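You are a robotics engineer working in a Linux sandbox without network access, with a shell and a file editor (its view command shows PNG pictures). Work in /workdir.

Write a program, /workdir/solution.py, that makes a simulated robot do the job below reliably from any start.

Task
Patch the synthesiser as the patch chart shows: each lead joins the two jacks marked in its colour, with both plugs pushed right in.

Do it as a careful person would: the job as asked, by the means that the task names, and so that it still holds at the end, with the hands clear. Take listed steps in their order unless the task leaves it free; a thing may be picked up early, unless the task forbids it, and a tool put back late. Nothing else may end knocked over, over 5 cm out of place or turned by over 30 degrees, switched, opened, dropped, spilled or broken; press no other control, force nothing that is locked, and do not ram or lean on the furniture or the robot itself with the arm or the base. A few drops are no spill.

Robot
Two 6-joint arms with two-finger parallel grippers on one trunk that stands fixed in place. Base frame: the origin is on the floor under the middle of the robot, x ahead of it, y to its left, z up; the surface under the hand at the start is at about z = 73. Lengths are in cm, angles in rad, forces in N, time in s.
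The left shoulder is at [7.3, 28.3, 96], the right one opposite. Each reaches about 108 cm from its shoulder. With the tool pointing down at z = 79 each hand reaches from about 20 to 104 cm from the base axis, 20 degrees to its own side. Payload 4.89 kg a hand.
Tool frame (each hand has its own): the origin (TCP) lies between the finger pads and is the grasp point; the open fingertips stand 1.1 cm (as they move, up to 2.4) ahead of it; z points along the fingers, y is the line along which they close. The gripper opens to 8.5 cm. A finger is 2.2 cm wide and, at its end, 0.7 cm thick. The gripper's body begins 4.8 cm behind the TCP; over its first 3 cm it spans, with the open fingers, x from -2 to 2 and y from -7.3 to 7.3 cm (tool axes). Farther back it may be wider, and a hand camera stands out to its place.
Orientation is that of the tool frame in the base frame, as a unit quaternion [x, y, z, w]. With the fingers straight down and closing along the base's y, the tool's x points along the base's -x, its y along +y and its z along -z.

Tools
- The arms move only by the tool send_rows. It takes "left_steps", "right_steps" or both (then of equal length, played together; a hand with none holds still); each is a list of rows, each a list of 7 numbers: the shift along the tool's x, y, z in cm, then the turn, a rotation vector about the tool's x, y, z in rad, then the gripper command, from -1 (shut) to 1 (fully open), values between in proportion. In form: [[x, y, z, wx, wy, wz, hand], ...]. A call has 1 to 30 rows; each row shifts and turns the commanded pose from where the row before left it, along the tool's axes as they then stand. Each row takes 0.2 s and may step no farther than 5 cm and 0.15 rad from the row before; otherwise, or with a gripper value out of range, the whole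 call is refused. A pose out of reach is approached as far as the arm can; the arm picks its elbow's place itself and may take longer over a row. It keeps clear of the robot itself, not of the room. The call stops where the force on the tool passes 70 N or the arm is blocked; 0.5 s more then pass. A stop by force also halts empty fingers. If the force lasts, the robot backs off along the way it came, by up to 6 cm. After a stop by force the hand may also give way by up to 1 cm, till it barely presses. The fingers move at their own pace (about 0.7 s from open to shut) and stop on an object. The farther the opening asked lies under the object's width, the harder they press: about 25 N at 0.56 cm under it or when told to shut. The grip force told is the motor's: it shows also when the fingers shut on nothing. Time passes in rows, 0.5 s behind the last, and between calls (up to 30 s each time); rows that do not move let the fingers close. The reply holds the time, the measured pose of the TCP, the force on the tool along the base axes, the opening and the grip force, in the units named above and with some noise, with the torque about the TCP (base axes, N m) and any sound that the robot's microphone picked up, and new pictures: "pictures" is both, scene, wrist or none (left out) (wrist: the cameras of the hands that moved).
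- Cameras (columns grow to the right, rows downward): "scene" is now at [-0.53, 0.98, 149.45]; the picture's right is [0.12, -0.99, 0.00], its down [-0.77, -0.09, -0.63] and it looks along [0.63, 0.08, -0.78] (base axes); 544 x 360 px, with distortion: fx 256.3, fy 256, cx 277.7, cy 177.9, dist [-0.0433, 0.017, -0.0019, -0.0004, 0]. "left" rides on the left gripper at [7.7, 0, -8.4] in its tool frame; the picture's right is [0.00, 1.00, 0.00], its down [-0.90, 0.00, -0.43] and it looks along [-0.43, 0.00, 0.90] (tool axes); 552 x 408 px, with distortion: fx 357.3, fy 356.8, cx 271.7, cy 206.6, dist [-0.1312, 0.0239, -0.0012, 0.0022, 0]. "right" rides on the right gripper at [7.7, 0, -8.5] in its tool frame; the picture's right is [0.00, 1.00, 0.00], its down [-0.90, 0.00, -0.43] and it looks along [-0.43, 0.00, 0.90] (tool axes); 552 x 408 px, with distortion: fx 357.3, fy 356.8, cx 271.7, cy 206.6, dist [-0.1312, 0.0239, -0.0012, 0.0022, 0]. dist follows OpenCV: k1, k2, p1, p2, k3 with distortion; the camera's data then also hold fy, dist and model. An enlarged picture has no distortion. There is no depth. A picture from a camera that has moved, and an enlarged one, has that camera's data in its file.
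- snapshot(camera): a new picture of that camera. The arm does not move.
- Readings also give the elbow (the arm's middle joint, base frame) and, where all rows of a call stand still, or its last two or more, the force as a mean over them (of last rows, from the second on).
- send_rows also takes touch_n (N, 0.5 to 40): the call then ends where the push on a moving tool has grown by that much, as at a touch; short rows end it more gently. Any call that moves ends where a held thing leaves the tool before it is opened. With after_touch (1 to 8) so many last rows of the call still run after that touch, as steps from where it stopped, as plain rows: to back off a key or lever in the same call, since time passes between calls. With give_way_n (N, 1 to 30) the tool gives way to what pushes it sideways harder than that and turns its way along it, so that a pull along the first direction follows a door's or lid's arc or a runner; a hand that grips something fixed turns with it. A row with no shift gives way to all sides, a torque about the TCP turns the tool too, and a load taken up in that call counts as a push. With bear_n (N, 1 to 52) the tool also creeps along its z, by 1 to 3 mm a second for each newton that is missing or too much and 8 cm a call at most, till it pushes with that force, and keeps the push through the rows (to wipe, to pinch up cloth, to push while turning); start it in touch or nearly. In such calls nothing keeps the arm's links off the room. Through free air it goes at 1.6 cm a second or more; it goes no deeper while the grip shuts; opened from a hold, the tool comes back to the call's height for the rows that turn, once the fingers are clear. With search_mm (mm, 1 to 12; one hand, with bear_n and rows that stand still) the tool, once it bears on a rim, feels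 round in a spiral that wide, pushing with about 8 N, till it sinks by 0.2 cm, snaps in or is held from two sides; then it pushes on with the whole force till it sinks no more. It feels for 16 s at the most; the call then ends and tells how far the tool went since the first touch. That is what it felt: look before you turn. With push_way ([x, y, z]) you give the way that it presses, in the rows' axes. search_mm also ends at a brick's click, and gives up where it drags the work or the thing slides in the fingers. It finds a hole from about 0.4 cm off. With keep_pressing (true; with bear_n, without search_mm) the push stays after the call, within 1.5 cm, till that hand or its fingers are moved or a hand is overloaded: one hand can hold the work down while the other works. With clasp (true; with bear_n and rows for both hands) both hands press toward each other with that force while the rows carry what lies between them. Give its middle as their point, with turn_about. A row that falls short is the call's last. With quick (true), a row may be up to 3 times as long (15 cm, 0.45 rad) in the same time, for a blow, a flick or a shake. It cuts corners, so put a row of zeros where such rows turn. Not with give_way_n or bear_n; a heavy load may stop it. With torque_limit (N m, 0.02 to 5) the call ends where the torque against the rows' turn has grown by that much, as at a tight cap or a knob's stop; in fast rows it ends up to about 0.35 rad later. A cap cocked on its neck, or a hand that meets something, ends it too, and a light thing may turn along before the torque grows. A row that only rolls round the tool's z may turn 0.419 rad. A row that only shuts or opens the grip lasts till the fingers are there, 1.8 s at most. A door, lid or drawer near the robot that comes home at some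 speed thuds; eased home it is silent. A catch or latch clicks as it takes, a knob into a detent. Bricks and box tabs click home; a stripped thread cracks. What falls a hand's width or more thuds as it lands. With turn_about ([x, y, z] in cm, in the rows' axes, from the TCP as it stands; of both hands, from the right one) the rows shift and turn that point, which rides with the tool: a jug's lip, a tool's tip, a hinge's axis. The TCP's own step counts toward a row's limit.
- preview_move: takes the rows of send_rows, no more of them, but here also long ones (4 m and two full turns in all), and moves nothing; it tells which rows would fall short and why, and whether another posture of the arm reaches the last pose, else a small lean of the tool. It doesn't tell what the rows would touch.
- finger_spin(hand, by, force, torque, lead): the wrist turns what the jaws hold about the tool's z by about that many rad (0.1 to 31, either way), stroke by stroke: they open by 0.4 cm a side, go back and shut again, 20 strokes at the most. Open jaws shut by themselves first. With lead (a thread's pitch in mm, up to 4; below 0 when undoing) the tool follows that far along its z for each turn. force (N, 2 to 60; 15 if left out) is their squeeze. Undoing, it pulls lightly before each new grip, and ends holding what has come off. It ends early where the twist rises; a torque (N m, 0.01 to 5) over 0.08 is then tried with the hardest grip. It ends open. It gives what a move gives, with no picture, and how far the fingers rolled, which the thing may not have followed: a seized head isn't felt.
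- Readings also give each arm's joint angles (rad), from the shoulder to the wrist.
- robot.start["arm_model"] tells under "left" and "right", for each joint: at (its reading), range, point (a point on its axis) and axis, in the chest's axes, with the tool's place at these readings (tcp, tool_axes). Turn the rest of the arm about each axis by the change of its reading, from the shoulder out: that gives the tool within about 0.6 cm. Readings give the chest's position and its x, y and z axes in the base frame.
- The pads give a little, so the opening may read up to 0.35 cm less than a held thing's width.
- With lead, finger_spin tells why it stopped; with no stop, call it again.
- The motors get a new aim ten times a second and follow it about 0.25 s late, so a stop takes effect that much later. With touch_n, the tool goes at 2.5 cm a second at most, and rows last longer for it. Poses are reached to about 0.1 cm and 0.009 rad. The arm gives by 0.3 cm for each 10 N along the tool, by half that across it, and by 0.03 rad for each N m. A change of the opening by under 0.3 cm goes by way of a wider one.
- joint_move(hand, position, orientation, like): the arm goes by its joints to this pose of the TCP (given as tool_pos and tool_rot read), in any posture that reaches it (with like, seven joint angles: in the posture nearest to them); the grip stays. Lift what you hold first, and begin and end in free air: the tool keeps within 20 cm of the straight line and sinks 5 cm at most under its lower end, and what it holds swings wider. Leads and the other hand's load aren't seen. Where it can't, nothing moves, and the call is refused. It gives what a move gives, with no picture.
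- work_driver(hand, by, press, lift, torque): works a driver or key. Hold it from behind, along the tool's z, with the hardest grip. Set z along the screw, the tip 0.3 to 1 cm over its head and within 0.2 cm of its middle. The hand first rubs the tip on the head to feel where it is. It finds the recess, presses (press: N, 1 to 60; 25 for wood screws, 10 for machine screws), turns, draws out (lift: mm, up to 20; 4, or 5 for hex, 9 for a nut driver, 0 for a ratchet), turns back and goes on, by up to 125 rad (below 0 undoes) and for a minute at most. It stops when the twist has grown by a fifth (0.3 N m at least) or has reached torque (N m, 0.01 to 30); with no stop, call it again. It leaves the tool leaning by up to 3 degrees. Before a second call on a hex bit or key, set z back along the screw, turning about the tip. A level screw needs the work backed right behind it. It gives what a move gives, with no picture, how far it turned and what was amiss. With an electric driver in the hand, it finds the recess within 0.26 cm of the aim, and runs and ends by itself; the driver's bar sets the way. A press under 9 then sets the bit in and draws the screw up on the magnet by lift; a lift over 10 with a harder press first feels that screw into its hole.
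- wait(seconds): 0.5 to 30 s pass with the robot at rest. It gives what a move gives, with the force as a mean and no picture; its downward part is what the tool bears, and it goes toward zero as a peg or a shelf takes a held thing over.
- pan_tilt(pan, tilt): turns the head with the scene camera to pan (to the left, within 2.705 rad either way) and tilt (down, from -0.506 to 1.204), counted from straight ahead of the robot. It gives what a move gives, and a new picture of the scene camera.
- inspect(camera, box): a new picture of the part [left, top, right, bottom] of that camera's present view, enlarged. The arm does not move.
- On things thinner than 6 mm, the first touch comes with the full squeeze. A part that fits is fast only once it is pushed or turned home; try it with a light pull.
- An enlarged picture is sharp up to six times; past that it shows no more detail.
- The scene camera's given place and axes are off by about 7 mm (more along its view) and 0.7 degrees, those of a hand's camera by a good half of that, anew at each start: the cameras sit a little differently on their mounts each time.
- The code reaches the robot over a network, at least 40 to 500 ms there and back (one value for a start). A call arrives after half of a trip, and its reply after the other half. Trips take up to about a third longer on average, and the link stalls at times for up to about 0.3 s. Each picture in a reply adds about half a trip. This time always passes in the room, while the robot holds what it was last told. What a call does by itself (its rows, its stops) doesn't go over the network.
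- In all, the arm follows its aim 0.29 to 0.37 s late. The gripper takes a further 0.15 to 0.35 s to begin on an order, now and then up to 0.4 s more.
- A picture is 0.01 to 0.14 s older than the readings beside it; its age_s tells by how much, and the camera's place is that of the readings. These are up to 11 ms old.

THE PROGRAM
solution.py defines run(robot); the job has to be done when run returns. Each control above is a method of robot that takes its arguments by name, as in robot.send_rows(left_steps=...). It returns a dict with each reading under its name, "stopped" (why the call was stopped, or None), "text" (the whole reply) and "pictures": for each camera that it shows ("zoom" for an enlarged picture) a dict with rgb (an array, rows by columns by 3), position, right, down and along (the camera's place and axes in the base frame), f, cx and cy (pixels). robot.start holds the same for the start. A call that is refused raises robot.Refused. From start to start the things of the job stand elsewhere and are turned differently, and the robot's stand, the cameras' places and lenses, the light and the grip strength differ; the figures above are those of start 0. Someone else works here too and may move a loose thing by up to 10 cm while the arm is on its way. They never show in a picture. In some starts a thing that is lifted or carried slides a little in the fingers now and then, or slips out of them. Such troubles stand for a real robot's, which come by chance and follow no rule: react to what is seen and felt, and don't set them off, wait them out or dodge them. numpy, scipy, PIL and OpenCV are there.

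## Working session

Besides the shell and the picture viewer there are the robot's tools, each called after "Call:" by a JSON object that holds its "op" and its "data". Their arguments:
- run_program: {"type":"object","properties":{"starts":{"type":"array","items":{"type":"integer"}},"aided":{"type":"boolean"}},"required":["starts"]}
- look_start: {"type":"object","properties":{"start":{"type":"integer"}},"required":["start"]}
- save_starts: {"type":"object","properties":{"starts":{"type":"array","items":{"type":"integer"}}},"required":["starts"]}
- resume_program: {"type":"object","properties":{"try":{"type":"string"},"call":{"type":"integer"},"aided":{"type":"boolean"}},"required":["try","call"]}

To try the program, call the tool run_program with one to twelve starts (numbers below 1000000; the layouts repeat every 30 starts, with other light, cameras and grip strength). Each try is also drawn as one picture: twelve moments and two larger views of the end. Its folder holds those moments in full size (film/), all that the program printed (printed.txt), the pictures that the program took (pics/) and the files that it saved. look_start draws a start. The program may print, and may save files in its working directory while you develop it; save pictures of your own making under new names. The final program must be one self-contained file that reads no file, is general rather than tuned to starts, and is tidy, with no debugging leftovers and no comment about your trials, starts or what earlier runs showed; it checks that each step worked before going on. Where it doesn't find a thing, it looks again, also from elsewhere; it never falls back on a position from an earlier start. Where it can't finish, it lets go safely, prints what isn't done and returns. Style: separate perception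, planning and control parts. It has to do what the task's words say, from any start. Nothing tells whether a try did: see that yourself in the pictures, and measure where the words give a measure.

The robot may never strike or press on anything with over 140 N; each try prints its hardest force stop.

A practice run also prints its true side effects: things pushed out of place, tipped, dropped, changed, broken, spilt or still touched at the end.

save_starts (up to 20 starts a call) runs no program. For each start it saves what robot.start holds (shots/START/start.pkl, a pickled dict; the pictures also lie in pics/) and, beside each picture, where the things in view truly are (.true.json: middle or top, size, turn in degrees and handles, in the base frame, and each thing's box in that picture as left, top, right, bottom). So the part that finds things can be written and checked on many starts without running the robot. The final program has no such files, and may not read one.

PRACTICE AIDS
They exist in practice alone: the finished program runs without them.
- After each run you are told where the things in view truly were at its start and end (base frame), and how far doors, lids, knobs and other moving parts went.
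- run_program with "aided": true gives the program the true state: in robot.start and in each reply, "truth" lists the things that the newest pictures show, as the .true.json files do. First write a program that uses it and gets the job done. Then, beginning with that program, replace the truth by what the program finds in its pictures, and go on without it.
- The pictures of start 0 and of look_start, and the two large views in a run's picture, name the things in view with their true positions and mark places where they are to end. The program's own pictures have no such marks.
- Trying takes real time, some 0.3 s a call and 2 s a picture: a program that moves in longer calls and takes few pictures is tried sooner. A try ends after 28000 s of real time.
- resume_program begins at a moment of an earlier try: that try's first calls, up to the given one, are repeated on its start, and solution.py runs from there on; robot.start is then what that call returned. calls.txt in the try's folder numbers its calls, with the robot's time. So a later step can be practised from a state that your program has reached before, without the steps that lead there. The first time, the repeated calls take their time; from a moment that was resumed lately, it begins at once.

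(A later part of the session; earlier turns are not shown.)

Call:
{"op": "run_program", "data": {"starts": [1,5,17,9,2,6,19,3], "aided": true}}

```text
start 1: the program ran to its end; ended at 789 s after 381 calls; force stops 0; side effects: none; picture: runs/024_start1/film.png
truly, at the start (base frame, cm): red patch lead middle [69.9, 23.0, 73.2]; red patch plug middle [53.5, 23.3, 73.5], turned 92.0 degrees; red patch plug middle [86.3, 22.7, 73.5], turned -100.0 degrees; yellow patch lead middle [74.1, 18.4, 73.2]; yellow patch plug middle [57.8, 19.9, 73.5], turned -99.0 degrees; yellow patch plug middle [90.5, 17.0, 73.5], turned 86.0 degrees; blue patch lead middle [73.5, -13.0, 73.4]; blue patch plug middle [87.1, -21.0, 73.5], turned 71.0 degrees; green patch lead middle [55.2, -32.9, 73.7]; green patch plug middle [51.2, -17.8, 73.5], turned 30.0 degrees; green patch plug middle [50.3, -47.3, 73.6], turned 154.0 degrees; purple patch lead middle [69.0, -28.6, 73.2]; purple patch plug middle [52.8, -31.2, 73.5], turned -82.0 degrees; purple patch plug middle [85.2, -25.9, 73.5], turned 101.0 degrees; synthesiser oscillator knob middle [61.7, 9.3, 78.7], turned to 0.0 degrees (shut 0.0, open 280.0); synthesiser filter knob middle [62.6, 1.2, 78.7], turned to 140.0 degrees (shut 0.0, open 280.0)
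truly, at the end (base frame, cm): red patch lead middle [61.1, 5.4, 86.9]; red patch plug middle [57.5, 7.3, 79.1], turned -87.0 degrees; red patch plug middle [58.0, 2.5, 79.1], turned -79.0 degrees; yellow patch lead middle [59.5, -4.9, 85.4]; yellow patch plug middle [60.0, -14.6, 79.1], turned -70.0 degrees; yellow patch plug middle [53.6, 2.0, 79.1], turned -135.0 degrees; blue patch lead middle [58.4, -7.2, 85.1]; blue patch plug middle [58.4, -0.9, 79.1], turned 46.0 degrees; blue patch plug middle [54.6, -6.0, 79.1], turned -165.0 degrees; green patch lead middle [59.8, 0.8, 85.8]; green patch plug middle [57.1, 10.6, 79.1], turned -78.0 degrees; green patch plug middle [59.5, -10.0, 79.1], turned -87.0 degrees; purple patch lead middle [58.4, 3.4, 86.1]; purple patch plug middle [59.0, -5.4, 79.1], turned 111.0 degrees; purple patch plug middle [52.7, 10.1, 79.1], turned 88.0 degrees; extra long block middle [71.8, 43.5, 78.2], turned -95.0 degrees
truly, parts that move: synthesiser oscillator knob turns from 0 (shut) to 280 (open) degrees: 0 at the start, 0 to 0 on the way, 0 at the end; synthesiser filter knob turns from 0 (shut) to 280 (open) degrees: 140 at the start, 140 to 140 on the way, 140 at the end; synthesiser amplifier knob turns from 0 (shut) to 280 (open) degrees: 0 at the start, 0 to 0 on the way, 0 at the end; synthesiser modulator knob turns from 0 (shut) to 280 (open) degrees: 140 at the start, 140 to 140 on the way, 140 at the end; synthesiser envelope knob turns from 0 (shut) to 280 (open) degrees: 0 at the start, 0 to 0 on the way, 0 at the end
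259s search left
423s search left
572s search left
725s search right
755s search left
788s cpu 81 t 788.5

start 5: the program ran to its end; ended at 779 s after 418 calls; force stops 0; side effects: none; picture: runs/024_start5/film.png
truly, at the start (base frame, cm): red patch lead middle [69.1, 25.0, 73.2]; red patch plug middle [52.8, 27.2, 73.5], turned 85.0 degrees; red patch plug middle [85.3, 22.8, 73.5], turned -107.0 degrees; yellow patch lead middle [54.3, 16.4, 73.2]; yellow patch plug middle [38.7, 21.5, 73.5], turned -110.0 degrees; yellow patch plug middle [69.9, 11.4, 73.5], turned 74.0 degrees; blue patch lead middle [53.6, -14.5, 73.2]; blue patch plug middle [37.5, -11.3, 73.5], turned 87.0 degrees; blue patch plug middle [69.7, -17.7, 73.5], turned -140.0 degrees; green patch lead middle [55.9, -16.8, 73.4]; green patch plug middle [39.8, -20.1, 73.5], turned 100.0 degrees; green patch plug middle [72.1, -14.4, 73.5], turned -82.0 degrees; purple patch lead middle [57.2, -27.7, 73.2]; purple patch plug middle [41.2, -24.2, 73.5], turned -105.0 degrees; purple patch plug middle [73.3, -31.2, 73.5], turned 79.0 degrees; synthesiser oscillator knob middle [58.8, 13.0, 78.7], turned to 0.0 degrees (shut 0.0, open 280.0)
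truly, at the end (base frame, cm): red patch lead middle [57.2, 9.1, 87.0]; red patch plug middle [54.3, 11.9, 79.1], turned -100.0 degrees; red patch plug middle [53.7, 7.1, 79.1], turned -93.0 degrees; yellow patch lead middle [51.0, -1.1, 86.7]; yellow patch plug middle [51.5, -9.9, 79.1], turned 114.0 degrees; yellow patch plug middle [49.3, 7.7, 79.1], turned 61.0 degrees; blue patch lead middle [48.4, 4.9, 81.9]; blue patch plug middle [53.2, 3.8, 79.1], turned -79.0 degrees; blue patch plug middle [48.3, -0.3, 79.1], turned -75.0 degrees; green patch lead middle [54.8, 5.1, 85.7]; green patch plug middle [52.1, -5.4, 79.1], turned 148.0 degrees; green patch plug middle [54.7, 15.3, 79.1], turned 16.0 degrees; purple patch lead middle [53.6, 8.0, 86.5]; purple patch plug middle [52.7, -0.8, 79.1], turned 98.0 degrees; purple patch plug middle [50.4, 15.8, 79.1], turned 80.0 degrees; extra long block middle [61.8, 48.5, 78.2], turned -95.0 degrees
truly, parts that move: synthesiser oscillator knob turns from 0 (shut) to 280 (open) degrees: 0 at the start, 0 to 0 on the way, 0 at the end; synthesiser amplifier knob turns from 0 (shut) to 280 (open) degrees: 0 at the start, 0 to 0 on the way, 0 at the end; synthesiser filter knob turns from 0 (shut) to 280 (open) degrees: 140 at the start, 140 to 140 on the way, 140 at the end; synthesiser modulator knob turns from 0 (shut) to 280 (open) degrees: 140 at the start, 140 to 140 on the way, 140 at the end; synthesiser envelope knob turns from 0 (shut) to 280 (open) degrees: 0 at the start, 0 to 0 on the way, 0 at the end
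108s search left
541s search right
708s search left
742s yellow lead: the plug does not go right in
779s cpu 86 t 778.9

start 17: the program ran to its end; ended at 685 s after 356 calls; force stops 0; side effects: none; picture: runs/024_start17/film.png
truly, at the start (base frame, cm): red patch lead middle [66.1, 31.6, 73.2]; red patch plug middle [49.7, 30.9, 73.5], turned 95.0 degrees; red patch plug middle [82.4, 32.3, 73.5], turned -97.0 degrees; yellow patch lead middle [59.2, 27.8, 73.2]; yellow patch plug middle [42.9, 30.1, 73.5], turned -102.0 degrees; yellow patch plug middle [75.4, 25.6, 73.5], turned 84.0 degrees; blue patch lead middle [57.2, -10.4, 73.2]; blue patch plug middle [41.1, -13.4, 73.5], turned 103.0 degrees; blue patch plug middle [73.4, -7.4, 73.5], turned -127.0 degrees; green patch lead middle [57.6, -17.0, 73.2]; green patch plug middle [41.2, -16.5, 73.5], turned 89.0 degrees; green patch plug middle [74.0, -17.7, 73.5], turned -95.0 degrees; purple patch lead middle [53.3, -21.2, 73.2]; purple patch plug middle [36.9, -21.4, 73.5], turned -92.0 degrees; purple patch plug middle [69.7, -20.9, 73.5], turned 92.0 degrees; synthesiser oscillator knob middle [53.6, 20.1, 78.7], turned to 0.0 degrees (shut 0.0, open 280.0)
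truly, at the end (base frame, cm): red patch lead middle [53.2, 15.7, 86.7]; red patch plug middle [49.5, 18.0, 79.1], turned -82.0 degrees; red patch plug middle [49.9, 13.2, 79.1], turned -90.0 degrees; yellow patch lead middle [50.1, 4.8, 86.5]; yellow patch plug middle [45.5, 12.9, 79.1], turned -92.0 degrees; yellow patch plug middle [51.3, -3.9, 79.1], turned -78.0 degrees; blue patch lead middle [50.9, 6.4, 86.8]; blue patch plug middle [46.2, 4.9, 79.1], turned 109.0 degrees; blue patch plug middle [50.1, 9.9, 79.1], turned 90.0 degrees; green patch lead middle [52.0, 11.5, 85.4]; green patch plug middle [50.9, 0.7, 79.1], turned 114.0 degrees; green patch plug middle [49.2, 21.4, 79.1], turned 95.0 degrees; purple patch lead middle [50.4, 14.4, 85.9]; purple patch plug middle [50.5, 5.3, 79.1], turned 109.0 degrees; purple patch plug middle [44.8, 21.0, 79.1], turned 104.0 degrees; extra long block middle [61.8, 53.5, 78.2], turned -95.0 degrees
truly, parts that move: synthesiser oscillator knob turns from 0 (shut) to 280 (open) degrees: 0 at the start, 0 to 0 on the way, 0 at the end; synthesiser amplifier knob turns from 0 (shut) to 280 (open) degrees: 0 at the start, 0 to 0 on the way, 0 at the end; synthesiser modulator knob turns from 0 (shut) to 280 (open) degrees: 140 at the start, 140 to 140 on the way, 140 at the end; synthesiser filter knob turns from 0 (shut) to 280 (open) degrees: 140 at the start, 140 to 140 on the way, 140 at the end; synthesiser envelope knob turns from 0 (shut) to 280 (open) degrees: 0 at the start, 0 to 0 on the way, 0 at the end
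115s search left
247s search left
507s search left
654s search left
684s cpu 80 t 684.4

start 9: the program ran to its end; ended at 622 s after 377 calls; force stops 0; side effects: none; picture: runs/024_start9/film.png
truly, at the start (base frame, cm): red patch lead middle [55.7, 30.0, 73.2]; red patch plug middle [39.3, 29.4, 73.5], turned 95.0 degrees; red patch plug middle [72.1, 30.5, 73.5], turned -97.0 degrees; yellow patch lead middle [56.7, 22.9, 73.2]; yellow patch plug middle [40.5, 24.7, 73.5], turned -100.0 degrees; yellow patch plug middle [73.0, 21.1, 73.5], turned 85.0 degrees; blue patch lead middle [55.8, -15.7, 73.2]; blue patch plug middle [39.4, -16.9, 73.5], turned 98.0 degrees; blue patch plug middle [72.1, -14.6, 73.5], turned 132.0 degrees; green patch lead middle [56.7, -21.0, 73.2]; green patch plug middle [40.4, -20.6, 73.5], turned 83.0 degrees; green patch plug middle [73.1, -20.7, 73.5], turned -95.0 degrees; purple patch lead middle [66.5, -19.8, 73.5]; purple patch plug middle [50.9, -14.9, 73.5], turned -92.0 degrees; purple patch plug middle [82.5, -23.1, 73.5], turned 84.0 degrees; synthesiser oscillator knob middle [54.8, 14.2, 78.7], turned to 0.0 degrees (shut 0.0, open 280.0)
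truly, at the end (base frame, cm): red patch lead middle [54.2, 9.8, 86.7]; red patch plug middle [50.6, 12.5, 79.1], turned -98.0 degrees; red patch plug middle [50.6, 7.6, 79.1], turned -94.0 degrees; yellow patch lead middle [51.1, 0.1, 85.6]; yellow patch plug middle [50.8, -9.6, 79.1], turned -79.0 degrees; yellow patch plug middle [46.2, 7.6, 79.1], turned -128.0 degrees; blue patch lead middle [52.0, 0.7, 85.8]; blue patch plug middle [46.3, -0.4, 79.1], turned 101.0 degrees; blue patch plug middle [50.7, 4.3, 79.1], turned 87.0 degrees; green patch lead middle [52.5, 5.7, 85.4]; green patch plug middle [50.8, -4.9, 79.1], turned 118.0 degrees; green patch plug middle [50.5, 15.8, 79.1], turned 82.0 degrees; purple patch lead middle [49.5, 6.1, 83.0]; purple patch plug middle [46.1, 15.8, 79.1], turned 65.0 degrees; purple patch plug middle [50.7, -0.4, 79.1], turned 143.0 degrees; extra long block middle [61.8, 48.5, 78.2], turned -95.0 degrees
truly, parts that move: synthesiser oscillator knob turns from 0 (shut) to 280 (open) degrees: 0 at the start, 0 to 0 on the way, 0 at the end; synthesiser amplifier knob turns from 0 (shut) to 280 (open) degrees: 0 at the start, 0 to 0 on the way, 0 at the end; synthesiser modulator knob turns from 0 (shut) to 280 (open) degrees: 140 at the start, 140 to 140 on the way, 140 at the end; synthesiser filter knob turns from 0 (shut) to 280 (open) degrees: 140 at the start, 140 to 140 on the way, 140 at the end; synthesiser envelope knob turns from 0 (shut) to 280 (open) degrees: 0 at the start, 0 to 0 on the way, 0 at the end
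211s search left
329s search right
352s search left
448s search left
470s search right
566s search right
588s search left
622s cpu 82 t 622.4

start 2: the program ran to its end; ended at 642 s after 359 calls; force stops 0; side effects: none; picture: runs/024_start2/film.png
truly, at the start (base frame, cm): red patch lead middle [71.7, 23.9, 73.2]; red patch plug middle [56.4, 28.8, 73.5], turned 69.0 degrees; red patch plug middle [88.0, 22.8, 73.5], turned -90.0 degrees; yellow patch lead middle [63.3, 21.0, 73.2]; yellow patch plug middle [47.0, 22.5, 73.5], turned -102.0 degrees; yellow patch plug middle [79.6, 19.7, 73.5], turned 86.0 degrees; blue patch lead middle [64.7, -22.7, 73.2]; blue patch plug middle [48.3, -22.7, 73.5], turned 93.0 degrees; blue patch plug middle [81.1, -22.8, 73.5], turned -138.0 degrees; green patch lead middle [64.7, -25.5, 73.2]; green patch plug middle [48.3, -25.4, 73.5], turned 91.0 degrees; green patch plug middle [81.1, -25.7, 73.5], turned -93.0 degrees; purple patch lead middle [64.3, -30.8, 73.2]; purple patch plug middle [48.0, -32.3, 73.5], turned -88.0 degrees; purple patch plug middle [80.7, -29.2, 73.5], turned 97.0 degrees; synthesiser amplifier knob middle [56.2, -15.2, 78.7], turned to 0.0 degrees (shut 0.0, open 280.0)
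truly, at the end (base frame, cm): red patch lead middle [62.6, 3.6, 87.2]; red patch plug middle [60.7, 6.8, 79.1], turned -116.0 degrees; red patch plug middle [58.8, 2.3, 79.1], turned -99.0 degrees; yellow patch lead middle [55.4, -5.3, 86.2]; yellow patch plug middle [54.8, 4.0, 79.1], turned -123.0 degrees; yellow patch plug middle [52.2, -13.5, 79.1], turned -103.0 degrees; blue patch lead middle [56.8, -4.4, 86.6]; blue patch plug middle [51.7, -3.4, 79.1], turned 90.0 degrees; blue patch plug middle [57.5, -0.8, 79.1], turned 63.0 degrees; green patch lead middle [59.5, -0.1, 85.7]; green patch plug middle [54.0, -9.3, 79.1], turned 87.0 degrees; green patch plug middle [62.0, 9.9, 79.1], turned 47.0 degrees; purple patch lead middle [59.7, 2.9, 86.0]; purple patch plug middle [55.8, -5.1, 79.1], turned 82.0 degrees; purple patch plug middle [57.9, 11.6, 79.1], turned 57.0 degrees; extra long block middle [66.8, 43.5, 78.2], turned -95.0 degrees
truly, parts that move: synthesiser amplifier knob turns from 0 (shut) to 280 (open) degrees: 0 at the start, 0 to 0 on the way, 0 at the end; synthesiser oscillator knob turns from 0 (shut) to 280 (open) degrees: 0 at the start, 0 to 0 on the way, 0 at the end; synthesiser modulator knob turns from 0 (shut) to 280 (open) degrees: 140 at the start, 140 to 140 on the way, 140 at the end; synthesiser filter knob turns from 0 (shut) to 280 (open) degrees: 140 at the start, 140 to 140 on the way, 140 at the end; synthesiser envelope knob turns from 0 (shut) to 280 (open) degrees: 0 at the start, 0 to 0 on the way, 0 at the end
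103s search left
130s search right
235s search left
376s search left
614s search left
642s cpu 81 t 642.0

start 6: the program ran to its end; ended at 684 s after 384 calls; force stops 0; side effects: none; picture: runs/024_start6/film.png
truly, at the start (base frame, cm): red patch lead middle [65.5, 15.2, 73.3]; red patch plug middle [81.0, 20.0, 73.5], turned 102.0 degrees; yellow patch lead middle [64.0, 15.0, 73.3]; yellow patch plug middle [80.2, 12.9, 73.5], turned 85.0 degrees; blue patch lead middle [69.6, -15.9, 73.2]; blue patch plug middle [53.3, -15.2, 73.5], turned 90.0 degrees; blue patch plug middle [86.0, -16.6, 73.5], turned -140.0 degrees; green patch lead middle [62.6, -26.5, 73.2]; green patch plug middle [78.9, -27.5, 73.5], turned -97.0 degrees; purple patch lead middle [69.5, -27.9, 73.4]; purple patch plug middle [53.5, -23.9, 73.5], turned -99.0 degrees; purple patch plug middle [85.4, -31.6, 73.5], turned 79.0 degrees; synthesiser oscillator knob middle [67.8, 16.3, 78.7], turned to 0.0 degrees (shut 0.0, open 280.0); synthesiser filter knob middle [68.5, 8.1, 78.7], turned to 140.0 degrees (shut 0.0, open 280.0); extra long block middle [71.8, 48.5, 78.2], turned -95.0 degrees; red t-shirt middle [68.9, -44.7, 74.0]
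truly, at the end (base frame, cm): red patch lead middle [67.5, 10.5, 85.8]; red patch plug middle [64.1, 9.4, 79.1], turned 39.0 degrees; red patch plug middle [63.7, 14.2, 79.1], turned 96.0 degrees; yellow patch lead middle [63.9, 1.1, 86.5]; yellow patch plug middle [65.6, -7.8, 79.1], turned 131.0 degrees; yellow patch plug middle [59.7, 9.0, 79.1], turned 88.0 degrees; blue patch lead middle [64.8, 2.7, 87.2]; blue patch plug middle [60.4, 1.0, 79.1], turned 111.0 degrees; blue patch plug middle [64.4, 6.0, 79.1], turned 88.0 degrees; green patch lead middle [65.9, 7.4, 85.8]; green patch plug middle [65.2, -3.2, 79.1], turned 116.0 degrees; green patch plug middle [63.4, 17.5, 79.1], turned 76.0 degrees; purple patch lead middle [64.5, 10.2, 86.3]; purple patch plug middle [64.8, 1.4, 79.1], turned 10.0 degrees; purple patch plug middle [59.1, 17.2, 79.1], turned -171.0 degrees; extra long block middle [71.8, 48.5, 78.2], turned -95.0 degrees
truly, parts that move: synthesiser oscillator knob turns from 0 (shut) to 280 (open) degrees: 0 at the start, 0 to 0 on the way, 0 at the end; synthesiser filter knob turns from 0 (shut) to 280 (open) degrees: 140 at the start, 140 to 140 on the way, 140 at the end; synthesiser amplifier knob turns from 0 (shut) to 280 (open) degrees: 0 at the start, 0 to 0 on the way, 0 at the end; synthesiser envelope knob turns from 0 (shut) to 280 (open) degrees: 0 at the start, 0 to 0 on the way, 0 at the end; synthesiser modulator knob turns from 0 (shut) to 280 (open) degrees: 140 at the start, 140 to 140 on the way, 140 at the end
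144s search left
263s search left
394s search left
659s search left
684s cpu 86 t 684.3

start 19: the program ran to its end; ended at 646 s after 386 calls; force stops 0; side effects: none; picture: runs/024_start19/film.png
truly, at the start (base frame, cm): red patch lead middle [57.9, 24.7, 73.2]; red patch plug middle [41.6, 26.2, 73.5], turned 88.0 degrees; red patch plug middle [74.2, 23.2, 73.5], turned -105.0 degrees; yellow patch lead middle [65.0, 26.1, 73.2]; yellow patch plug middle [49.0, 29.6, 73.5], turned -106.0 degrees; yellow patch plug middle [81.0, 22.6, 73.5], turned 79.0 degrees; blue patch lead middle [60.4, -8.8, 73.2]; blue patch plug middle [44.1, -10.7, 73.5], turned 112.0 degrees; blue patch plug middle [76.7, -6.9, 73.5], turned -88.0 degrees; green patch lead middle [62.5, -20.2, 73.2]; green patch plug middle [46.4, -17.0, 73.5], turned 80.0 degrees; green patch plug middle [78.5, -23.4, 73.5], turned -104.0 degrees; purple patch lead middle [67.0, -24.8, 73.2]; purple patch plug middle [51.1, -20.9, 73.5], turned -107.0 degrees; purple patch plug middle [83.0, -28.6, 73.5], turned 78.0 degrees; synthesiser amplifier knob middle [61.0, -5.9, 78.7], turned to 0.0 degrees (shut 0.0, open 280.0)
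truly, at the end (base frame, cm): red patch lead middle [60.7, 15.6, 86.7]; red patch plug middle [57.6, 16.4, 79.1], turned -108.0 degrees; red patch plug middle [57.4, 11.6, 79.1], turned -87.0 degrees; yellow patch lead middle [57.0, 4.2, 86.0]; yellow patch plug middle [56.8, -5.6, 79.1], turned -76.0 degrees; yellow patch plug middle [53.0, 11.7, 79.1], turned -138.0 degrees; blue patch lead middle [57.5, 6.8, 87.1]; blue patch plug middle [57.3, 8.2, 79.1], turned -122.0 degrees; blue patch plug middle [52.7, 3.7, 79.1], turned -131.0 degrees; green patch lead middle [59.1, 9.5, 85.5]; green patch plug middle [56.9, -1.0, 79.1], turned 109.0 degrees; green patch plug middle [57.7, 19.8, 79.1], turned 74.0 degrees; purple patch lead middle [57.7, 12.5, 86.2]; purple patch plug middle [57.1, 3.6, 79.1], turned 102.0 degrees; purple patch plug middle [53.3, 19.9, 79.1], turned 89.0 degrees; extra long block middle [66.8, 53.5, 78.2], turned -95.0 degrees
truly, parts that move: synthesiser amplifier knob turns from 0 (shut) to 280 (open) degrees: 0 at the start, 0 to 0 on the way, 0 at the end; synthesiser oscillator knob turns from 0 (shut) to 280 (open) degrees: 0 at the start, 0 to 0 on the way, 0 at the end; synthesiser modulator knob turns from 0 (shut) to 280 (open) degrees: 140 at the start, 140 to 140 on the way, 140 at the end; synthesiser filter knob turns from 0 (shut) to 280 (open) degrees: 140 at the start, 140 to 140 on the way, 140 at the end; synthesiser envelope knob turns from 0 (shut) to 280 (open) degrees: 0 at the start, 0 to 0 on the way, 0 at the end
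115s search right
210s search left
345s search left
598s search right
622s search left
646s cpu 81 t 646.1

start 3: the program ran to its end; ended at 623 s after 357 calls; force stops 0; side effects: none; picture: runs/024_start3/film.png
truly, at the start (base frame, cm): red patch lead middle [70.7, 23.6, 73.2]; red patch plug middle [54.3, 23.6, 73.5], turned 93.0 degrees; red patch plug middle [87.1, 23.6, 73.5], turned -99.0 degrees; yellow patch lead middle [78.3, 20.1, 73.2]; yellow patch plug middle [61.9, 20.6, 73.5], turned -95.0 degrees; yellow patch plug middle [94.7, 19.7, 73.5], turned 90.0 degrees; blue patch lead middle [73.9, -11.1, 73.2]; blue patch plug middle [57.6, -12.1, 73.5], turned 96.0 degrees; blue patch plug middle [90.3, -10.1, 73.5], turned -134.0 degrees; green patch lead middle [71.0, -23.1, 73.2]; green patch plug middle [54.7, -21.6, 73.5], turned 86.0 degrees; green patch plug middle [87.3, -24.8, 73.5], turned -98.0 degrees; purple patch lead middle [73.8, -32.1, 73.2]; purple patch plug middle [57.5, -30.4, 73.5], turned -99.0 degrees; purple patch plug middle [90.1, -33.7, 73.5], turned 86.0 degrees; synthesiser amplifier knob middle [74.8, -15.0, 78.7], turned to 0.0 degrees (shut 0.0, open 280.0)
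truly, at the end (base frame, cm): red patch lead middle [77.5, 4.6, 86.9]; red patch plug middle [74.7, 7.6, 79.1], turned -111.0 degrees; red patch plug middle [73.8, 2.9, 79.1], turned -95.0 degrees; yellow patch lead middle [71.3, -5.3, 86.7]; yellow patch plug middle [69.5, 3.8, 79.1], turned -110.0 degrees; yellow patch plug middle [70.6, -14.0, 79.1], turned -90.0 degrees; blue patch lead middle [72.6, -3.3, 87.5]; blue patch plug middle [73.2, -0.4, 79.1], turned -154.0 degrees; blue patch plug middle [68.0, -4.1, 79.1], turned -85.0 degrees; green patch lead middle [75.1, 0.7, 85.6]; green patch plug middle [71.5, -9.5, 79.1], turned 101.0 degrees; green patch plug middle [75.4, 11.0, 79.1], turned 67.0 degrees; purple patch lead middle [73.8, 3.7, 86.5]; purple patch plug middle [72.3, -4.9, 79.1], turned 96.0 degrees; purple patch plug middle [71.0, 11.8, 79.1], turned 67.0 degrees; extra long block middle [76.8, 43.5, 78.2], turned -95.0 degrees
truly, parts that move: synthesiser amplifier knob turns from 0 (shut) to 280 (open) degrees: 0 at the start, 0 to 0 on the way, 0 at the end; synthesiser oscillator knob turns from 0 (shut) to 280 (open) degrees: 0 at the start, 0 to 0 on the way, 0 at the end; synthesiser modulator knob turns from 0 (shut) to 280 (open) degrees: 140 at the start, 140 to 140 on the way, 140 at the end; synthesiser envelope knob turns from 0 (shut) to 280 (open) degrees: 0 at the start, 0 to 0 on the way, 0 at the end; synthesiser filter knob turns from 0 (shut) to 280 (open) degrees: 140 at the start, 140 to 140 on the way, 140 at the end
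100s search left
214s search left
344s search left
469s search left
596s search left
622s cpu 80 t 622.5
```

```bash
cd /workdir; grep -c TEXT runs/024_*/trace.txt; grep -n -A9 "< measure" runs/024_start3/trace.txt | cut -c1-190 | head -90
```

```text
runs/024_start1/trace.txt:0
runs/024_start17/trace.txt:0
runs/024_start19/trace.txt:0
runs/024_start2/trace.txt:0
runs/024_start3/trace.txt:0
runs/024_start5/trace.txt:0
runs/024_start6/trace.txt:0
runs/024_start9/trace.txt:0
81:[ 53   92.7] < measure in hand d [-0.01  0.04  0.2 ] ang [-1.23  0.95] hole [-0.03  0.04]
82-[ 54   96.0]    enter 4 L [73.52, 7.89, 82.9] F[0.6, -0.5, 0.1] g1.01 
83-[ 55   96.9]    settle 1 L [73.51, 7.89, 82.91] F[0.3, -0.1, 0.2] g1.01 
84-[ 56   97.8]    settle 1 L [73.51, 7.99, 83.02] F[1.6, 0.3, 0.2] g1.01 
85-[ 57   99.6]    enter 5 L [73.45, 7.99, 82.49] F[-1.0, -1.3, 0.3] g1.01 stopped in row 5 (left hand): TOUCH
86-[ 57   99.6] !! search left
87-[ 58  102.8]    feel_for_hole 3 L [73.4, 8.01, 81.21] F[-0.4, -0.1, 0.7] g1.01 stopped in row 3 (left hand): it sank and bears again, or is held from two sides the left tool went since th
88-[ 58  102.8] > push_home red left
89-[ 59  104.6]    push_home 5 L [73.38, 8.01, 81.2] F[-0.9, 1.1, 8.6] g1.01 
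90-[ 60  104.6]    height_in inspect {'camera': 'left', 'box': [228, 200, 318, 346]}
--
105:[ 68  115.8] < measure in hand d [0.14 0.03 0.16] ang [ 0.37 -0.04] hole [-0.04  0.03]
106-[ 69  119.0]    enter 4 R [72.41, 2.74, 82.96] F[0.1, -0.9, 0.3] g0.97 
107-[ 70  120.7]    enter 5 R [72.49, 2.76, 82.22] F[1.0, -3.0, 3.1] g0.97 
108-[ 70  120.7] > push_home red right
109-[ 71  123.0]    push_home 8 R [72.44, 2.75, 81.24] F[-2.0, -3.4, 8.6] g0.97  heard: snap
110-[ 72  123.0]    height_in inspect {'camera': 'right', 'box': [231, 195, 321, 349]}
111-[ 72  123.0] fit plug_height 1 red [73.89  2.81 77.98] [-0.  0. -1.] moved [ 0.01  0.02 -0.19] ag 0.995 err [ 0.09  0.1  -0.02] tilt 0.2/0
112-[ 73  125.2]    leave_plug 1 R [72.43, 2.75, 81.24] F[0.1, 0.2, 0.6] g1.72 
113-[ 74  127.4]    leave_plug 7 R [63.57, 2.91, 87.6] F[-0.6, -0.2, 0.5] g1.72 
114-[ 74  127.4] > pick_up green
--
181:[116  205.6] < measure in hand d [-0.    0.05  0.08] ang [-1.78  0.87] hole [-0.03  0.04]
182-[117  209.1]    enter 4 L [74.16, 11.24, 82.86] F[0.4, 0.9, -0.5] g1.0 
183-[118  210.1]    settle 1 L [74.16, 11.24, 82.86] F[0.1, -0.3, -0.3] g1.0 
184-[119  211.0]    settle 1 L [74.06, 11.38, 82.83] F[0.1, 0.5, -0.2] g1.0 
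185-[120  211.9]    settle 1 L [74.14, 11.27, 82.73] F[0.2, -1.0, -0.2] g1.0 
186-[121  213.6]    enter 4 L [74.15, 11.32, 82.43] F[0.0, 0.8, 0.5] g1.0 stopped in row 4 (left hand): TOUCH
187-[121  213.6] !! search left
188-[122  219.2]    feel_for_hole 3 L [73.96, 11.33, 81.01] F[-0.2, 0.5, 1.1] g1.0 stopped in row 3 (left hand): it sank and bears again, or is held from two sides the left tool went since t
189-[122  219.2] > push_home green left
190-[123  220.9]    push_home 5 L [73.95, 11.34, 81.0] F[-3.0, 0.0, 5.9] g1.0 
--
206:[132  231.9] < measure in hand d [0.12 0.01 0.18] ang [-0.28 -1.16] hole [-0.06  0.04]
207-[133  235.0]    enter 4 R [70.19, -9.61, 82.91] F[0.1, -0.4, 0.4] g1.01 
208-[134  236.0]    settle 1 R [70.06, -9.59, 83.01] F[-0.1, 0.4, 1.1] g1.01 
209-[135  237.7]    enter 5 R [70.06, -9.63, 82.19] F[0.9, -0.5, 3.1] g1.01 
210-[135  237.7] > push_home green right
211-[136  240.0]    push_home 8 R [70.03, -9.67, 81.24] F[0.5, -0.4, 10.7] g1.01  heard: snap
212-[137  240.0]    height_in inspect {'camera': 'right', 'box': [233, 195, 323, 348]}
213-[137  240.0] fit plug_height 1 green [71.53 -9.58 77.99] [-0.  0. -1.] moved [ 0.01 -0.03 -0.18] ag 0.996 err [ 0.14  0.02 -0.01] tilt 0.3/1
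214-[138  242.2]    leave_plug 1 R [70.03, -9.67, 81.23] F[-0.7, -0.3, -0.3] g1.75 
215-[139  244.3]    leave_plug 7 R [61.09, -9.54, 87.48] F[0.6, 0.5, -0.6] g1.75 
--
281:[180  319.5] < measure in hand d [ 0.1   0.03 -0.1 ] ang [ 0.31 -0.02] hole [-0.05  0.01]
282-[181  322.9]    enter 4 R [70.94, -5.04, 82.81] F[-0.2, -0.3, 0.3] g0.98 
283-[182  324.6]    enter 5 R [70.93, -5.1, 81.95] F[2.2, 0.0, 3.0] g0.98 
284-[182  324.6] > push_home purple right
285-[183  326.9]    push_home 8 R [70.93, -5.11, 80.99] F[2.2, -1.7, 11.0] g0.98  heard: snap
286-[184  326.9]    height_in inspect {'camera': 'right', 'box': [232, 200, 322, 356]}
287-[184  326.9] fit plug_height 1 purple [72.36 -5.08 77.98] [-0.01 -0.01 -1.  ] moved [ 0.01 -0.02 -0.18] ag 0.996 err [ 0.06  0.02 -0.02] tilt 0.6/1
288-[185  329.5]    leave_plug 1 R [70.93, -5.11, 80.99] F[0.0, -0.6, 0.5] g1.67 
289-[186  331.6]    leave_plug 7 R [62.07, -5.01, 87.24] F[0.3, 0.4, 0.0] g1.67 
290-[186  331.6] > plug_in purple left OSC PULSE
--
301:[192  337.6] < measure in hand d [0.07 0.11 0.14] ang [-0.02  1.67] hole [-0.02  0.02]
302-[193  340.9]    enter 4 L [69.77, 12.05, 83.02] F[0.0, 0.2, 0.1] g1.01 
303-[194  341.8]    settle 1 L [69.91, 12.15, 82.89] F[-0.2, 0.2, -0.1] g1.01 
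304-[195  342.7]    settle 1 L [69.79, 12.06, 82.91] F[-0.1, 0.4, -0.8] g1.01 
305-[196  344.5]    enter 5 L [69.8, 12.12, 82.47] F[-0.9, 0.5, 0.6] g1.01 stopped in row 5 (left hand): TOUCH
306-[196  344.5] !! search left
307-[197  348.6]    feel_for_hole 3 L [69.68, 12.23, 81.16] F[0.8, 1.6, 1.6] g1.01 stopped in row 3 (left hand): it sank and bears again, or is held from two sides the left tool went since t
308-[197  348.6] > push_home purple left
309-[198  350.3]    push_home 5 L [69.66, 12.23, 81.15] F[-1.2, 0.8, 8.6] g1.01 
310-[199  350.3]    height_in inspect {'camera': 'left', 'box': [227, 204, 317, 349]}
--
397:[258  460.8] < measure in hand d [ 0.24  0.04 -0.03] ang [ 4.63 -0.53] hole [-0.03  0.05]
398-[259  464.2]    enter 4 L [72.09, 0.04, 82.93] F[-0.2, 0.1, -0.3] g1.01 
399-[260  465.2]    settle 1 L [71.97, -0.03, 82.92] F[-0.1, -0.6, 0.1] g1.01 
400-[261  466.1]    settle 1 L [72.1, 0.06, 82.84] F[-0.5, -0.1, 0.3] g1.01 
401-[262  467.0]    settle 1 L [71.98, -0.03, 82.83] F[0.7, 0.4, 0.3] g1.01 
402-[263  469.0]    enter 5 L [72.17, -0.06, 82.39] F[2.4, -0.7, -0.4] g1.01 stopped in row 5 (left hand): TOUCH
403-[263  469.0] !! search left
404-[264  472.4]    feel_for_hole 3 L [72.04, -0.02, 81.14] F[0.0, 0.7, 2.2] g1.01 stopped in row 3 (left hand): it sank and bears again, or is held from two sides the left tool went since t
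405-[264  472.4] > push_home blue left
406-[265  474.2]    push_home 5 L [72.04, -0.01, 81.14] F[-2.8, 0.3, 8.1] g1.01 
--
422:[274  484.6] < measure in hand d [ 0.28 -0.01 -0.02] ang [ 1.37 -1.18] hole [-0.07  0.01]
423-[275  488.1]    enter 4 R [66.53, -4.07, 82.86] F[0.7, 0.0, 0.1] g1.0 
424-[276  489.8]    enter 5 R [66.55, -4.15, 82.01] F[0.1, -2.9, 2.9] g1.0 
425-[276  489.8] > push_home blue right
426-[277  492.1]    push_home 8 R [66.53, -4.14, 81.08] F[-0.8, -3.8, 9.0] g1.0  heard: snap
427-[278  492.1]    height_in inspect {'camera': 'right', 'box': [232, 201, 322, 354]}
428-[278  492.1] fit plug_height 1 blue [68.09 -4.08 78.  ] [ 0.    0.01 -1.  ] moved [ 0.01 -0.03 -0.17] ag 0.996 err [ 0.09  0.01 -0.  ] tilt 0.5/1
429-[279  494.3]    leave_plug 1 R [66.53, -4.14, 81.08] F[-1.0, -0.5, -0.5] g1.67 
430-[280  496.4]    leave_plug 7 R [57.75, -4.02, 87.58] F[-0.7, 0.2, 0.0] g1.67 
431-[280  496.4] > pick_up yellow
--
498:[323  572.7] < measure in hand d [-0.03  0.02  0.12] ang [-1.7  -0.52] hole [-0.04  0.  ]
499-[324  576.1]    enter 4 R [69.2, -13.98, 82.87] F[-0.7, 0.8, -0.4] g0.96 
```

```bash
cd /workdir && awk '/\[3[0-9][0-9] +(69[0-9]|7[0-9][0-9])\./ || /\[4[0-9][0-9] /' runs/024_start5/trace.txt | cut -c1-200 | head -90
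```

```text
[357  691.1]    push_home 8 R [50.25, -10.02, 81.11] F[0.2, 0.9, 12.0] g0.96  heard: snap
[358  691.1]    height_in inspect {'camera': 'right', 'box': [226, 207, 316, 378]}
[358  691.1] fit plug_height 1 yellow [51.56 -9.97 78.01] [-0.01  0.   -1.  ] moved [ 0.01 -0.03 -0.16] ag 0.997 err [0.07 0.02 0.01] tilt 0.5/0
[359  693.6]    leave_plug 1 R [50.25, -10.02, 81.11] F[0.9, -0.1, 0.6] g1.7 
[360  695.9]    leave_plug 7 R [41.39, -10.55, 87.37] F[-0.2, -1.0, -0.3] g1.7 
[360  695.9] > plug_in yellow left FILTER OUT
[361  699.2]    go_before 12 L [43.02, 9.64, 89.86] F[-0.1, -0.5, 0.5] g0.99 R [44.76, -3.2, 97.56] F[-0.5, -0.6, -0.2] g1.7 
[362  699.2]    track snapshot {'camera': 'left'}
[362  699.2] track True 0.08 [52.94  2.64 77.97] -7.34
[363  702.3]    plug_in 6 L [48.11, 8.07, 84.26] F[-0.4, 0.3, 0.6] g0.99 
[363  702.3] > measure yellow left FILTER OUT
[364  702.3]    track snapshot {'camera': 'left'}
[364  702.3] track True 0.09 [53.01  2.56 77.97] -7.44
[365  702.3]    measure inspect {'camera': 'left', 'box': [229, 130, 319, 364]}
[366  702.3]    measure inspect {'camera': 'right', 'box': [190, 111, 280, 202]}
[366  702.3] fit held_plug 2 yellow [49.26  7.66 81.27] [ 0.02 -0.   -1.  ] moved [-0.14  0.01  0.03] ag 0.988 0.979 err [-0.07 -0.03  0.07] tilt 1.2/1
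[366  702.3] < measure in hand d [-0.1  -0.04 -0.09] ang [1.4  0.28] hole [ 0. -0.]
[367  706.0]    enter 4 L [48.32, 7.97, 82.71] F[0.0, 0.2, 0.7] g0.99 
[368  707.9]    enter 5 L [48.3, 8.02, 82.37] F[-0.8, -0.1, 0.9] g0.99 stopped in row 5 (left hand): TOUCH
[368  707.9] !! search left
[369  711.9]    feel_for_hole 3 L [48.18, 8.04, 81.6] F[-1.2, 0.4, 4.7] g0.99 stopped in row 3 (left hand): it sank and bears again, or is held from two sides the left tool went since the first touch:
[369  711.9] > push_home yellow left
[370  714.1]    push_home 7 L [48.13, 8.05, 81.33] F[-3.6, 0.6, 20.8] g0.99 
[371  714.1]    height_in inspect {'camera': 'left', 'box': [228, 198, 318, 355]}
[371  714.1] fit plug_height 1 yellow [49.44  7.58 78.34] [ 0.01  0.   -1.  ] moved [0.01 0.02 0.17] ag 0.997 err [ 0.13 -0.12  0.04] tilt 0.5/0
[372  717.0]    push_home 1 L [48.1, 8.07, 81.48] F[-0.6, 0.0, -0.5] g1.68 
[373  718.0]    grip_standing 1 L [48.24, 7.92, 80.5] F[0.2, -0.2, 3.2] g1.68 
[374  719.1]    settle 1 L [48.21, 7.96, 81.29] F[0.3, -0.1, 0.6] g1.68 
[375  720.5]    grip_standing 1 L [48.23, 7.99, 81.31] F[1.7, 2.4, 1.5] g1.0 
[376  722.6]    push_home 6 L [48.17, 8.0, 81.19] F[-0.1, 2.0, 14.1] g1.0 
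[377  722.6]    height_in inspect {'camera': 'left', 'box': [229, 200, 319, 359]}
[377  722.6] fit plug_height 1 yellow [49.44  7.56 78.37] [ 0.02  0.01 -1.  ] moved [-0.01 -0.01  0.2 ] ag 0.996 err [ 0.12 -0.15  0.07] tilt 1.3/2
[378  725.3]    push_home 1 L [48.17, 8.01, 81.2] F[0.1, 0.3, 0.2] g1.7 
[379  726.4]    grip_standing 1 L [48.1, 7.91, 80.85] F[-0.7, 0.3, -0.6] g1.7 
[380  727.5]    settle 1 L [48.2, 7.94, 81.37] F[-0.1, 0.1, 0.3] g1.7 
[381  729.1]    grip_standing 1 L [48.22, 7.97, 81.38] F[1.5, 2.0, 0.9] g1.02 
[382  731.2]    push_home 6 L [48.2, 8.02, 81.3] F[-0.3, 2.3, 13.4] g1.02 
[383  731.2]    height_in inspect {'camera': 'left', 'box': [228, 197, 318, 355]}
[383  731.2] fit plug_height 1 yellow [49.44  7.57 78.32] [ 0.01  0.01 -1.  ] moved [-0.01 -0.01  0.15] ag 0.995 err [ 0.12 -0.14  0.02] tilt 1.1/2
[384  734.7]    push_home 1 L [48.17, 8.02, 81.48] F[-0.6, -0.7, -0.2] g1.67 
[385  735.7]    grip_standing 1 L [48.19, 7.9, 80.68] F[0.2, 0.7, 1.7] g1.67 
[386  736.8]    settle 1 L [48.17, 7.92, 81.35] F[-0.9, -0.9, 1.1] g1.67 
[387  738.2]    grip_standing 1 L [48.21, 7.97, 81.36] F[0.8, 3.2, 0.3] g1.0 
[388  739.9]    plug_in 4 L [48.17, 8.02, 83.31] F[-1.2, 1.2, 0.4] g1.0 
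[389  741.6]    plug_in 4 L [43.6, 9.46, 88.33] F[-0.7, 0.3, 1.0] g1.0 
[389  741.6] !! yellow lead: the plug does not go right in
[390  742.8]    attempt wait {'seconds': 0.5}
[390  742.8] > plug_in yellow left FILTER OUT
[391  744.0]    go_before 1 L [43.08, 9.57, 89.76] F[-0.1, -0.3, -0.6] g1.0 R [44.89, -3.41, 97.62] F[0.9, 0.7, 0.0] g1.7 
[392  744.0]    track snapshot {'camera': 'left'}
[392  744.0] track True 0.09 [52.94  2.6  77.97] -7.35
[393  747.0]    plug_in 6 L [48.08, 8.02, 84.36] F[0.5, 0.2, 0.5] g1.0 
[393  747.0] > measure yellow left FILTER OUT
[394  747.0]    track snapshot {'camera': 'left'}
[394  747.0] track True 0.09 [53.01  2.58 77.97] -7.46
[395  747.0]    measure inspect {'camera': 'left', 'box': [230, 128, 320, 364]}
[396  747.0]    measure inspect {'camera': 'right', 'box': [193, 113, 283, 203]}
[396  747.0] fit held_plug 2 yellow [49.12  7.69 81.58] [ 0.04  0.01 -1.  ] moved [-0.23  0.07  0.26] ag 0.986 0.982 err [-0.03 -0.02  0.08] tilt 2.6/1
[396  747.0] < measure in hand d [-0.22 -0.01 -0.29] ang [2.4  1.13] hole [ 0. -0.]
[397  751.1]    enter 5 L [48.53, 7.81, 82.5] F[-0.5, -0.4, 0.5] g1.0 
[398  752.1]    settle 1 L [48.54, 7.93, 82.51] F[0.2, 0.4, -0.2] g1.0 
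[399  754.0]    enter 5 L [48.44, 8.03, 81.84] F[-1.1, 1.6, 3.2] g1.0 
[399  754.0] > push_home yellow left
[400  756.5]    push_home 8 L [48.4, 8.02, 80.9] F[-3.9, 3.4, 13.9] g1.0  heard: snap
[401  756.5]    height_in inspect {'camera': 'left', 'box': [228, 208, 318, 370]}
[401  756.5] fit plug_height 1 yellow [49.43  7.58 78.04] [-0. -0. -1.] moved [ 0.   -0.   -0.13] ag 0.995 err [ 0.03 -0.12  0.04] tilt 0.2/1
[402  759.3]    leave_plug 1 L [48.4, 8.03, 80.92] F[1.2, 0.3, 0.7] g1.69 
[403  761.5]    leave_plug 7 L [40.18, 10.64, 87.33] F[-0.1, -0.5, -0.5] g1.69 
[403  761.5] > check
[404  765.4]    stand_by 15 L [49.16, 24.06, 105.49] F[0.0, -0.6, 0.3] g1.69 R [43.77, -17.49, 105.59] F[0.3, -0.1, 1.6] g1.7 
[405  767.8]    doubtful 8 L [40.09, 16.05, 95.64] F[0.8, -0.7, -0.1] g1.69 R [36.85, -7.01, 95.54] F[-1.1, 0.4, 0.8] g1.7 
[406  767.8]    track snapshot {'camera': 'left'}
[406  767.8] track True 0.09 [52.94  2.66 77.97] -7.39
[407  767.8]    _shows_in inspect {'camera': 'left', 'box': [273, 181, 363, 247]}
[407  767.8] fit plug_height 1 red [54.36 11.89 78.06] [ 0.   -0.01 -1.  ] moved [ 0.02  0.05 -0.12] ag 0.998 err [0.06 0.01 0.06] tilt 0.7/1
[408  767.8]    _shows_in inspect {'camera': 'left', 'box': [224, 194, 314, 261]}
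[408  767.8] fit plug_height 1 red [53.74  7.12 78.04] [ 0.01  0.01 -1.  ] moved [ 0.01  0.01 -0.13] ag 0.998 err [0.02 0.01 0.04] tilt 0.8/1
[409  767.8]    _shows_in inspect {'camera': 'left', 'box': [310, 170, 400, 237]}
[409  767.8] fit plug_height 1 green [54.84 15.26 78.02] [ 0.04 -0.01 -1.  ] moved [ 0.02  0.03 -0.15] ag 0.995 err [ 0.1  -0.03  0.02] tilt 2.1/0
[410  767.8]    _shows_in inspect {'camera': 'left', 'box': [117, 224, 207, 291]}
[410  767.8] fit plug_height 1 green [52.16 -5.4  77.98] [ 0.02 -0.02 -1.  ] moved [ 0.05  0.03 -0.19] ag 0.985 err [ 0.04  0.03 -0.02] tilt 1.7/0
[411  767.8]    _shows_in inspect {'camera': 'left', 'box': [153, 214, 243, 281]}
[411  767.8] fit plug_height 1 purple [52.72 -0.82 78.01] [ 0.   -0.01 -1.  ] moved [ 0.03  0.03 -0.16] ag 0.995 err [ 0.02 -0.01  0.01] tilt 0.7/0
[412  767.8]    _shows_in inspect {'camera': 'left', 'box': [295, 137, 385, 204]}
[412  767.8] fit plug_height 1 purple [50.44 15.81 78.02] [ 0.02 -0.01 -1.  ] moved [ 0.01  0.03 -0.15] ag 0.995 err [0.02 0.02 0.02] tilt 1.0/0
[413  767.8]    _shows_in inspect {'camera': 'left', 'box': [192, 203, 282, 270]}
[413  767.8] fit plug_height 1 blue [53.32  3.76 78.02] [ 0.01  0.   -1.  ] moved [ 0.02  0.03 -0.16] ag 0.990 err [ 0.11 -0.04  0.02] tilt 0.6/1
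[414  767.8]    _shows_in inspect {'camera': 'left', 'box': [127, 190, 217, 257]}
[414  767.8] fit plug_height 1 blue [48.37 -0.27 78.02] [ 0.02 -0.01 -1.  ] moved [ 0.02  0.01 -0.15] ag 0.997 err [0.05 0.04 0.02] tilt 1.3/0
[415  767.8]    _shows_in inspect {'camera': 'left', 'box': [85, 233, 175, 299]}
```

```bash
cd /workdir && grep -h -E "\] (> (pick_up|draw_out|lift_off|let_hang|take_loose|pull|put|press)|!!|grasp)" runs/024_start1/trace.txt | cut -c1-160; ls runs/024_start5/pics | awk -F_ '$1>=364 && $1<=402' | grep png; cat mont.py
```

```text
[ 13   18.4] > pick_up red
[ 15   24.2] grasp red left None 0.0 [-25.75  -1.8   -2.53] z [ 0.  0. -1.] 2.4 -1.95
[ 20   37.4] > lift_off red
[ 23   52.8] > take_loose_plug red right
[ 37   79.0] > let_hang left
[ 40   86.7] > take_loose_plug red left
[ 79  155.8] > pick_up green
[ 81  159.9] grasp green right None 0.0 [ 44.31 -13.42  -2.53] z [ 0.  0. -1.] 1.7 -1.02
[ 86  174.3] > lift_off green
[ 89  190.2] > take_loose_plug green left
[101  213.1] > let_hang right
[104  220.7] > take_loose_plug green right
[127  259.4] !! search left
[145  295.9] > pick_up purple
[147  300.1] grasp purple right None 0.0 [28.34 -8.68 -2.53] z [ 0.  0. -1.] 2.4 -1.97
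[152  312.2] > lift_off purple
[155  327.6] > take_loose_plug purple left
[169  353.9] > let_hang right
[172  361.3] > take_loose_plug purple right
[207  422.6] !! search left
[212  434.2] > pick_up blue
[214  438.3] grasp blue right left 9.0 [21.75 25.91 -2.33] z [ 0.24 -0.09 -0.97] 2.4 0.48
[219  451.5] > draw_out blue
[235  500.2] > take_loose_plug blue left
[247  525.5] > let_hang right
[250  533.6] > take_loose_plug blue right
[272  572.1] !! search left
[292  612.0] > pick_up yellow
[294  616.1] grasp yellow left None 0.0 [-15.28  32.82  -2.29] z [ 0.41 -0.08 -0.91] 2.4 -1.65
[299  630.6] > lift_off yellow
[303  647.9] > take_loose_plug yellow right
[317  674.6] > let_hang left
[320  682.8] > take_loose_plug yellow left
[345  724.7] !! search right
[361  755.0] !! search left
[381  788.5] !! cpu 81 t 788.5
365_left.png
366_zoom.png
368_zoom.png
370_zoom.png
382_right.png
383_zoom.png
385_zoom.png
387_zoom.png
389_zoom.png
397_right.png
399_right.png
400_zoom.png
401_zoom.png
import sys,cv2,numpy as np,glob
def mont(ims,out,cols=3,w=552,h=410,labels=None):
    T=[]
    for i,im in enumerate(ims):
        s=min(w/im.shape[1],h/im.shape[0]); im=cv2.resize(im,(int(im.shape[1]*s),int(im.shape[0]*s)),interpolation=cv2.INTER_AREA if s<1 else cv2.INTER_CUBIC)
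        t=np.zeros((h,w,3),np.uint8); t[:im.shape[0],:im.shape[1]]=im
        if labels: cv2.putText(t,labels[i],(3,14),0,0.5,(0,0,0),3); cv2.putText(t,labels[i],(3,14),0,0.5,(0,255,255),1)
        T.append(t)
    cols=min(cols,len(T))
    while len(T)%cols: T.append(T[0]*0)
    cv2.imwrite(out,np.vstack([np.hstack(T[i:i+cols]) for i in range(0,len(T),cols)]))
if __name__=='__main__':
    a=sys.argv[1:]; cols=3; w=552
    if a[0].startswith('-c'): cols=int(a.pop(0)[2:])
    if a[0].startswith('-w'): w=int(a.pop(0)[2:])
    mont([cv2.imread(f) for f in a],'/workdir/v/m.png',cols,w,int(w*410/552),[f.split('/')[-1][:-4] for f in a])
```

```bash
cd /workdir/runs/024_start5/pics && python3 /workdir/mont.py -c3 -w440 383_zoom.png 385_zoom.png 387_zoom.png 389_zoom.png 397_right.png 401_zoom.png; ls | grep png | tail -32 | tr '\n' ' '
```

```text
385_zoom.png 387_zoom.png 389_zoom.png 397_right.png 399_right.png 400_zoom.png 401_zoom.png 405_zoom.png 409_left.png 411_left.png 412_zoom.png 413_zoom.png 419_zoom.png 425_zoom.png 431_zoom.png 440_left.png 442_left.png 443_zoom.png 444_zoom.png 450_zoom.png 455_left.png 456_zoom.png 457_zoom.png 458_zoom.png 459_zoom.png 460_zoom.png 461_zoom.png 462_zoom.png 463_zoom.png 464_zoom.png 465_zoom.png 466_right.png 
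```

View /workdir/v/m.png

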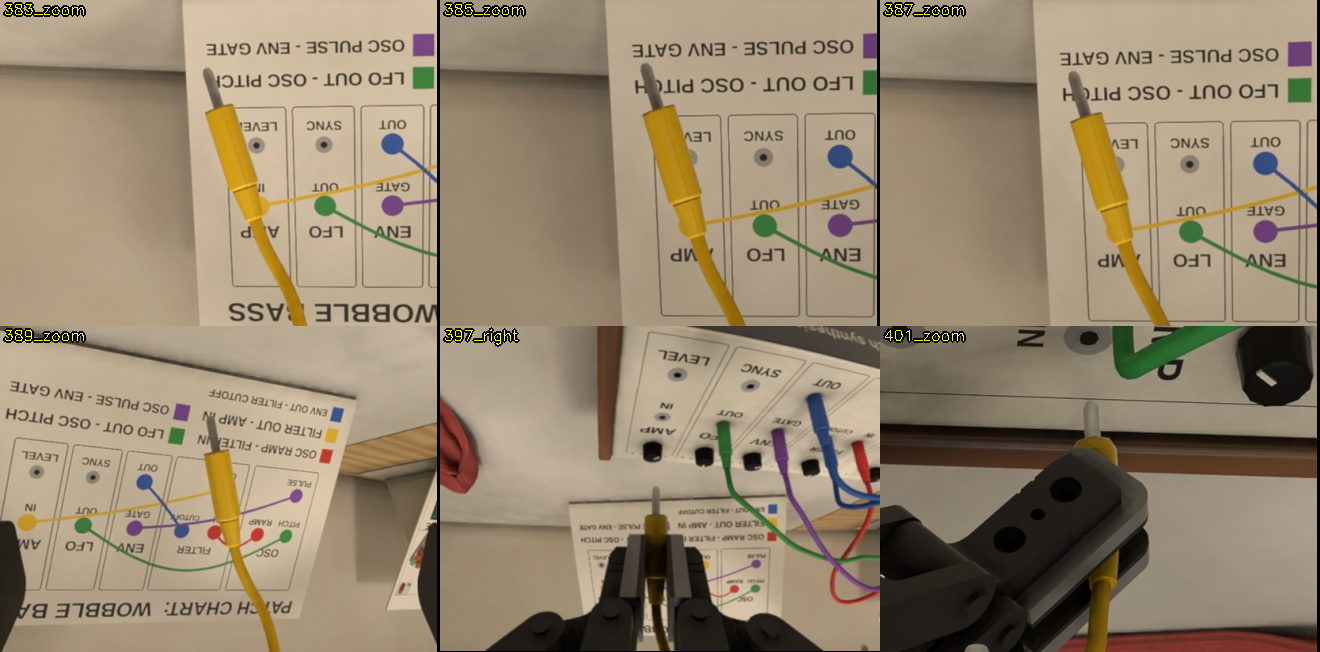

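```bash
cd /workdir/runs/024_start5/pics && python3 /workdir/mont.py -c4 -w400 409_left.png 411_left.png 412_zoom.png 413_zoom.png 419_zoom.png 431_zoom.png 442_left.png 450_zoom.png
```

```text
(no output)
```

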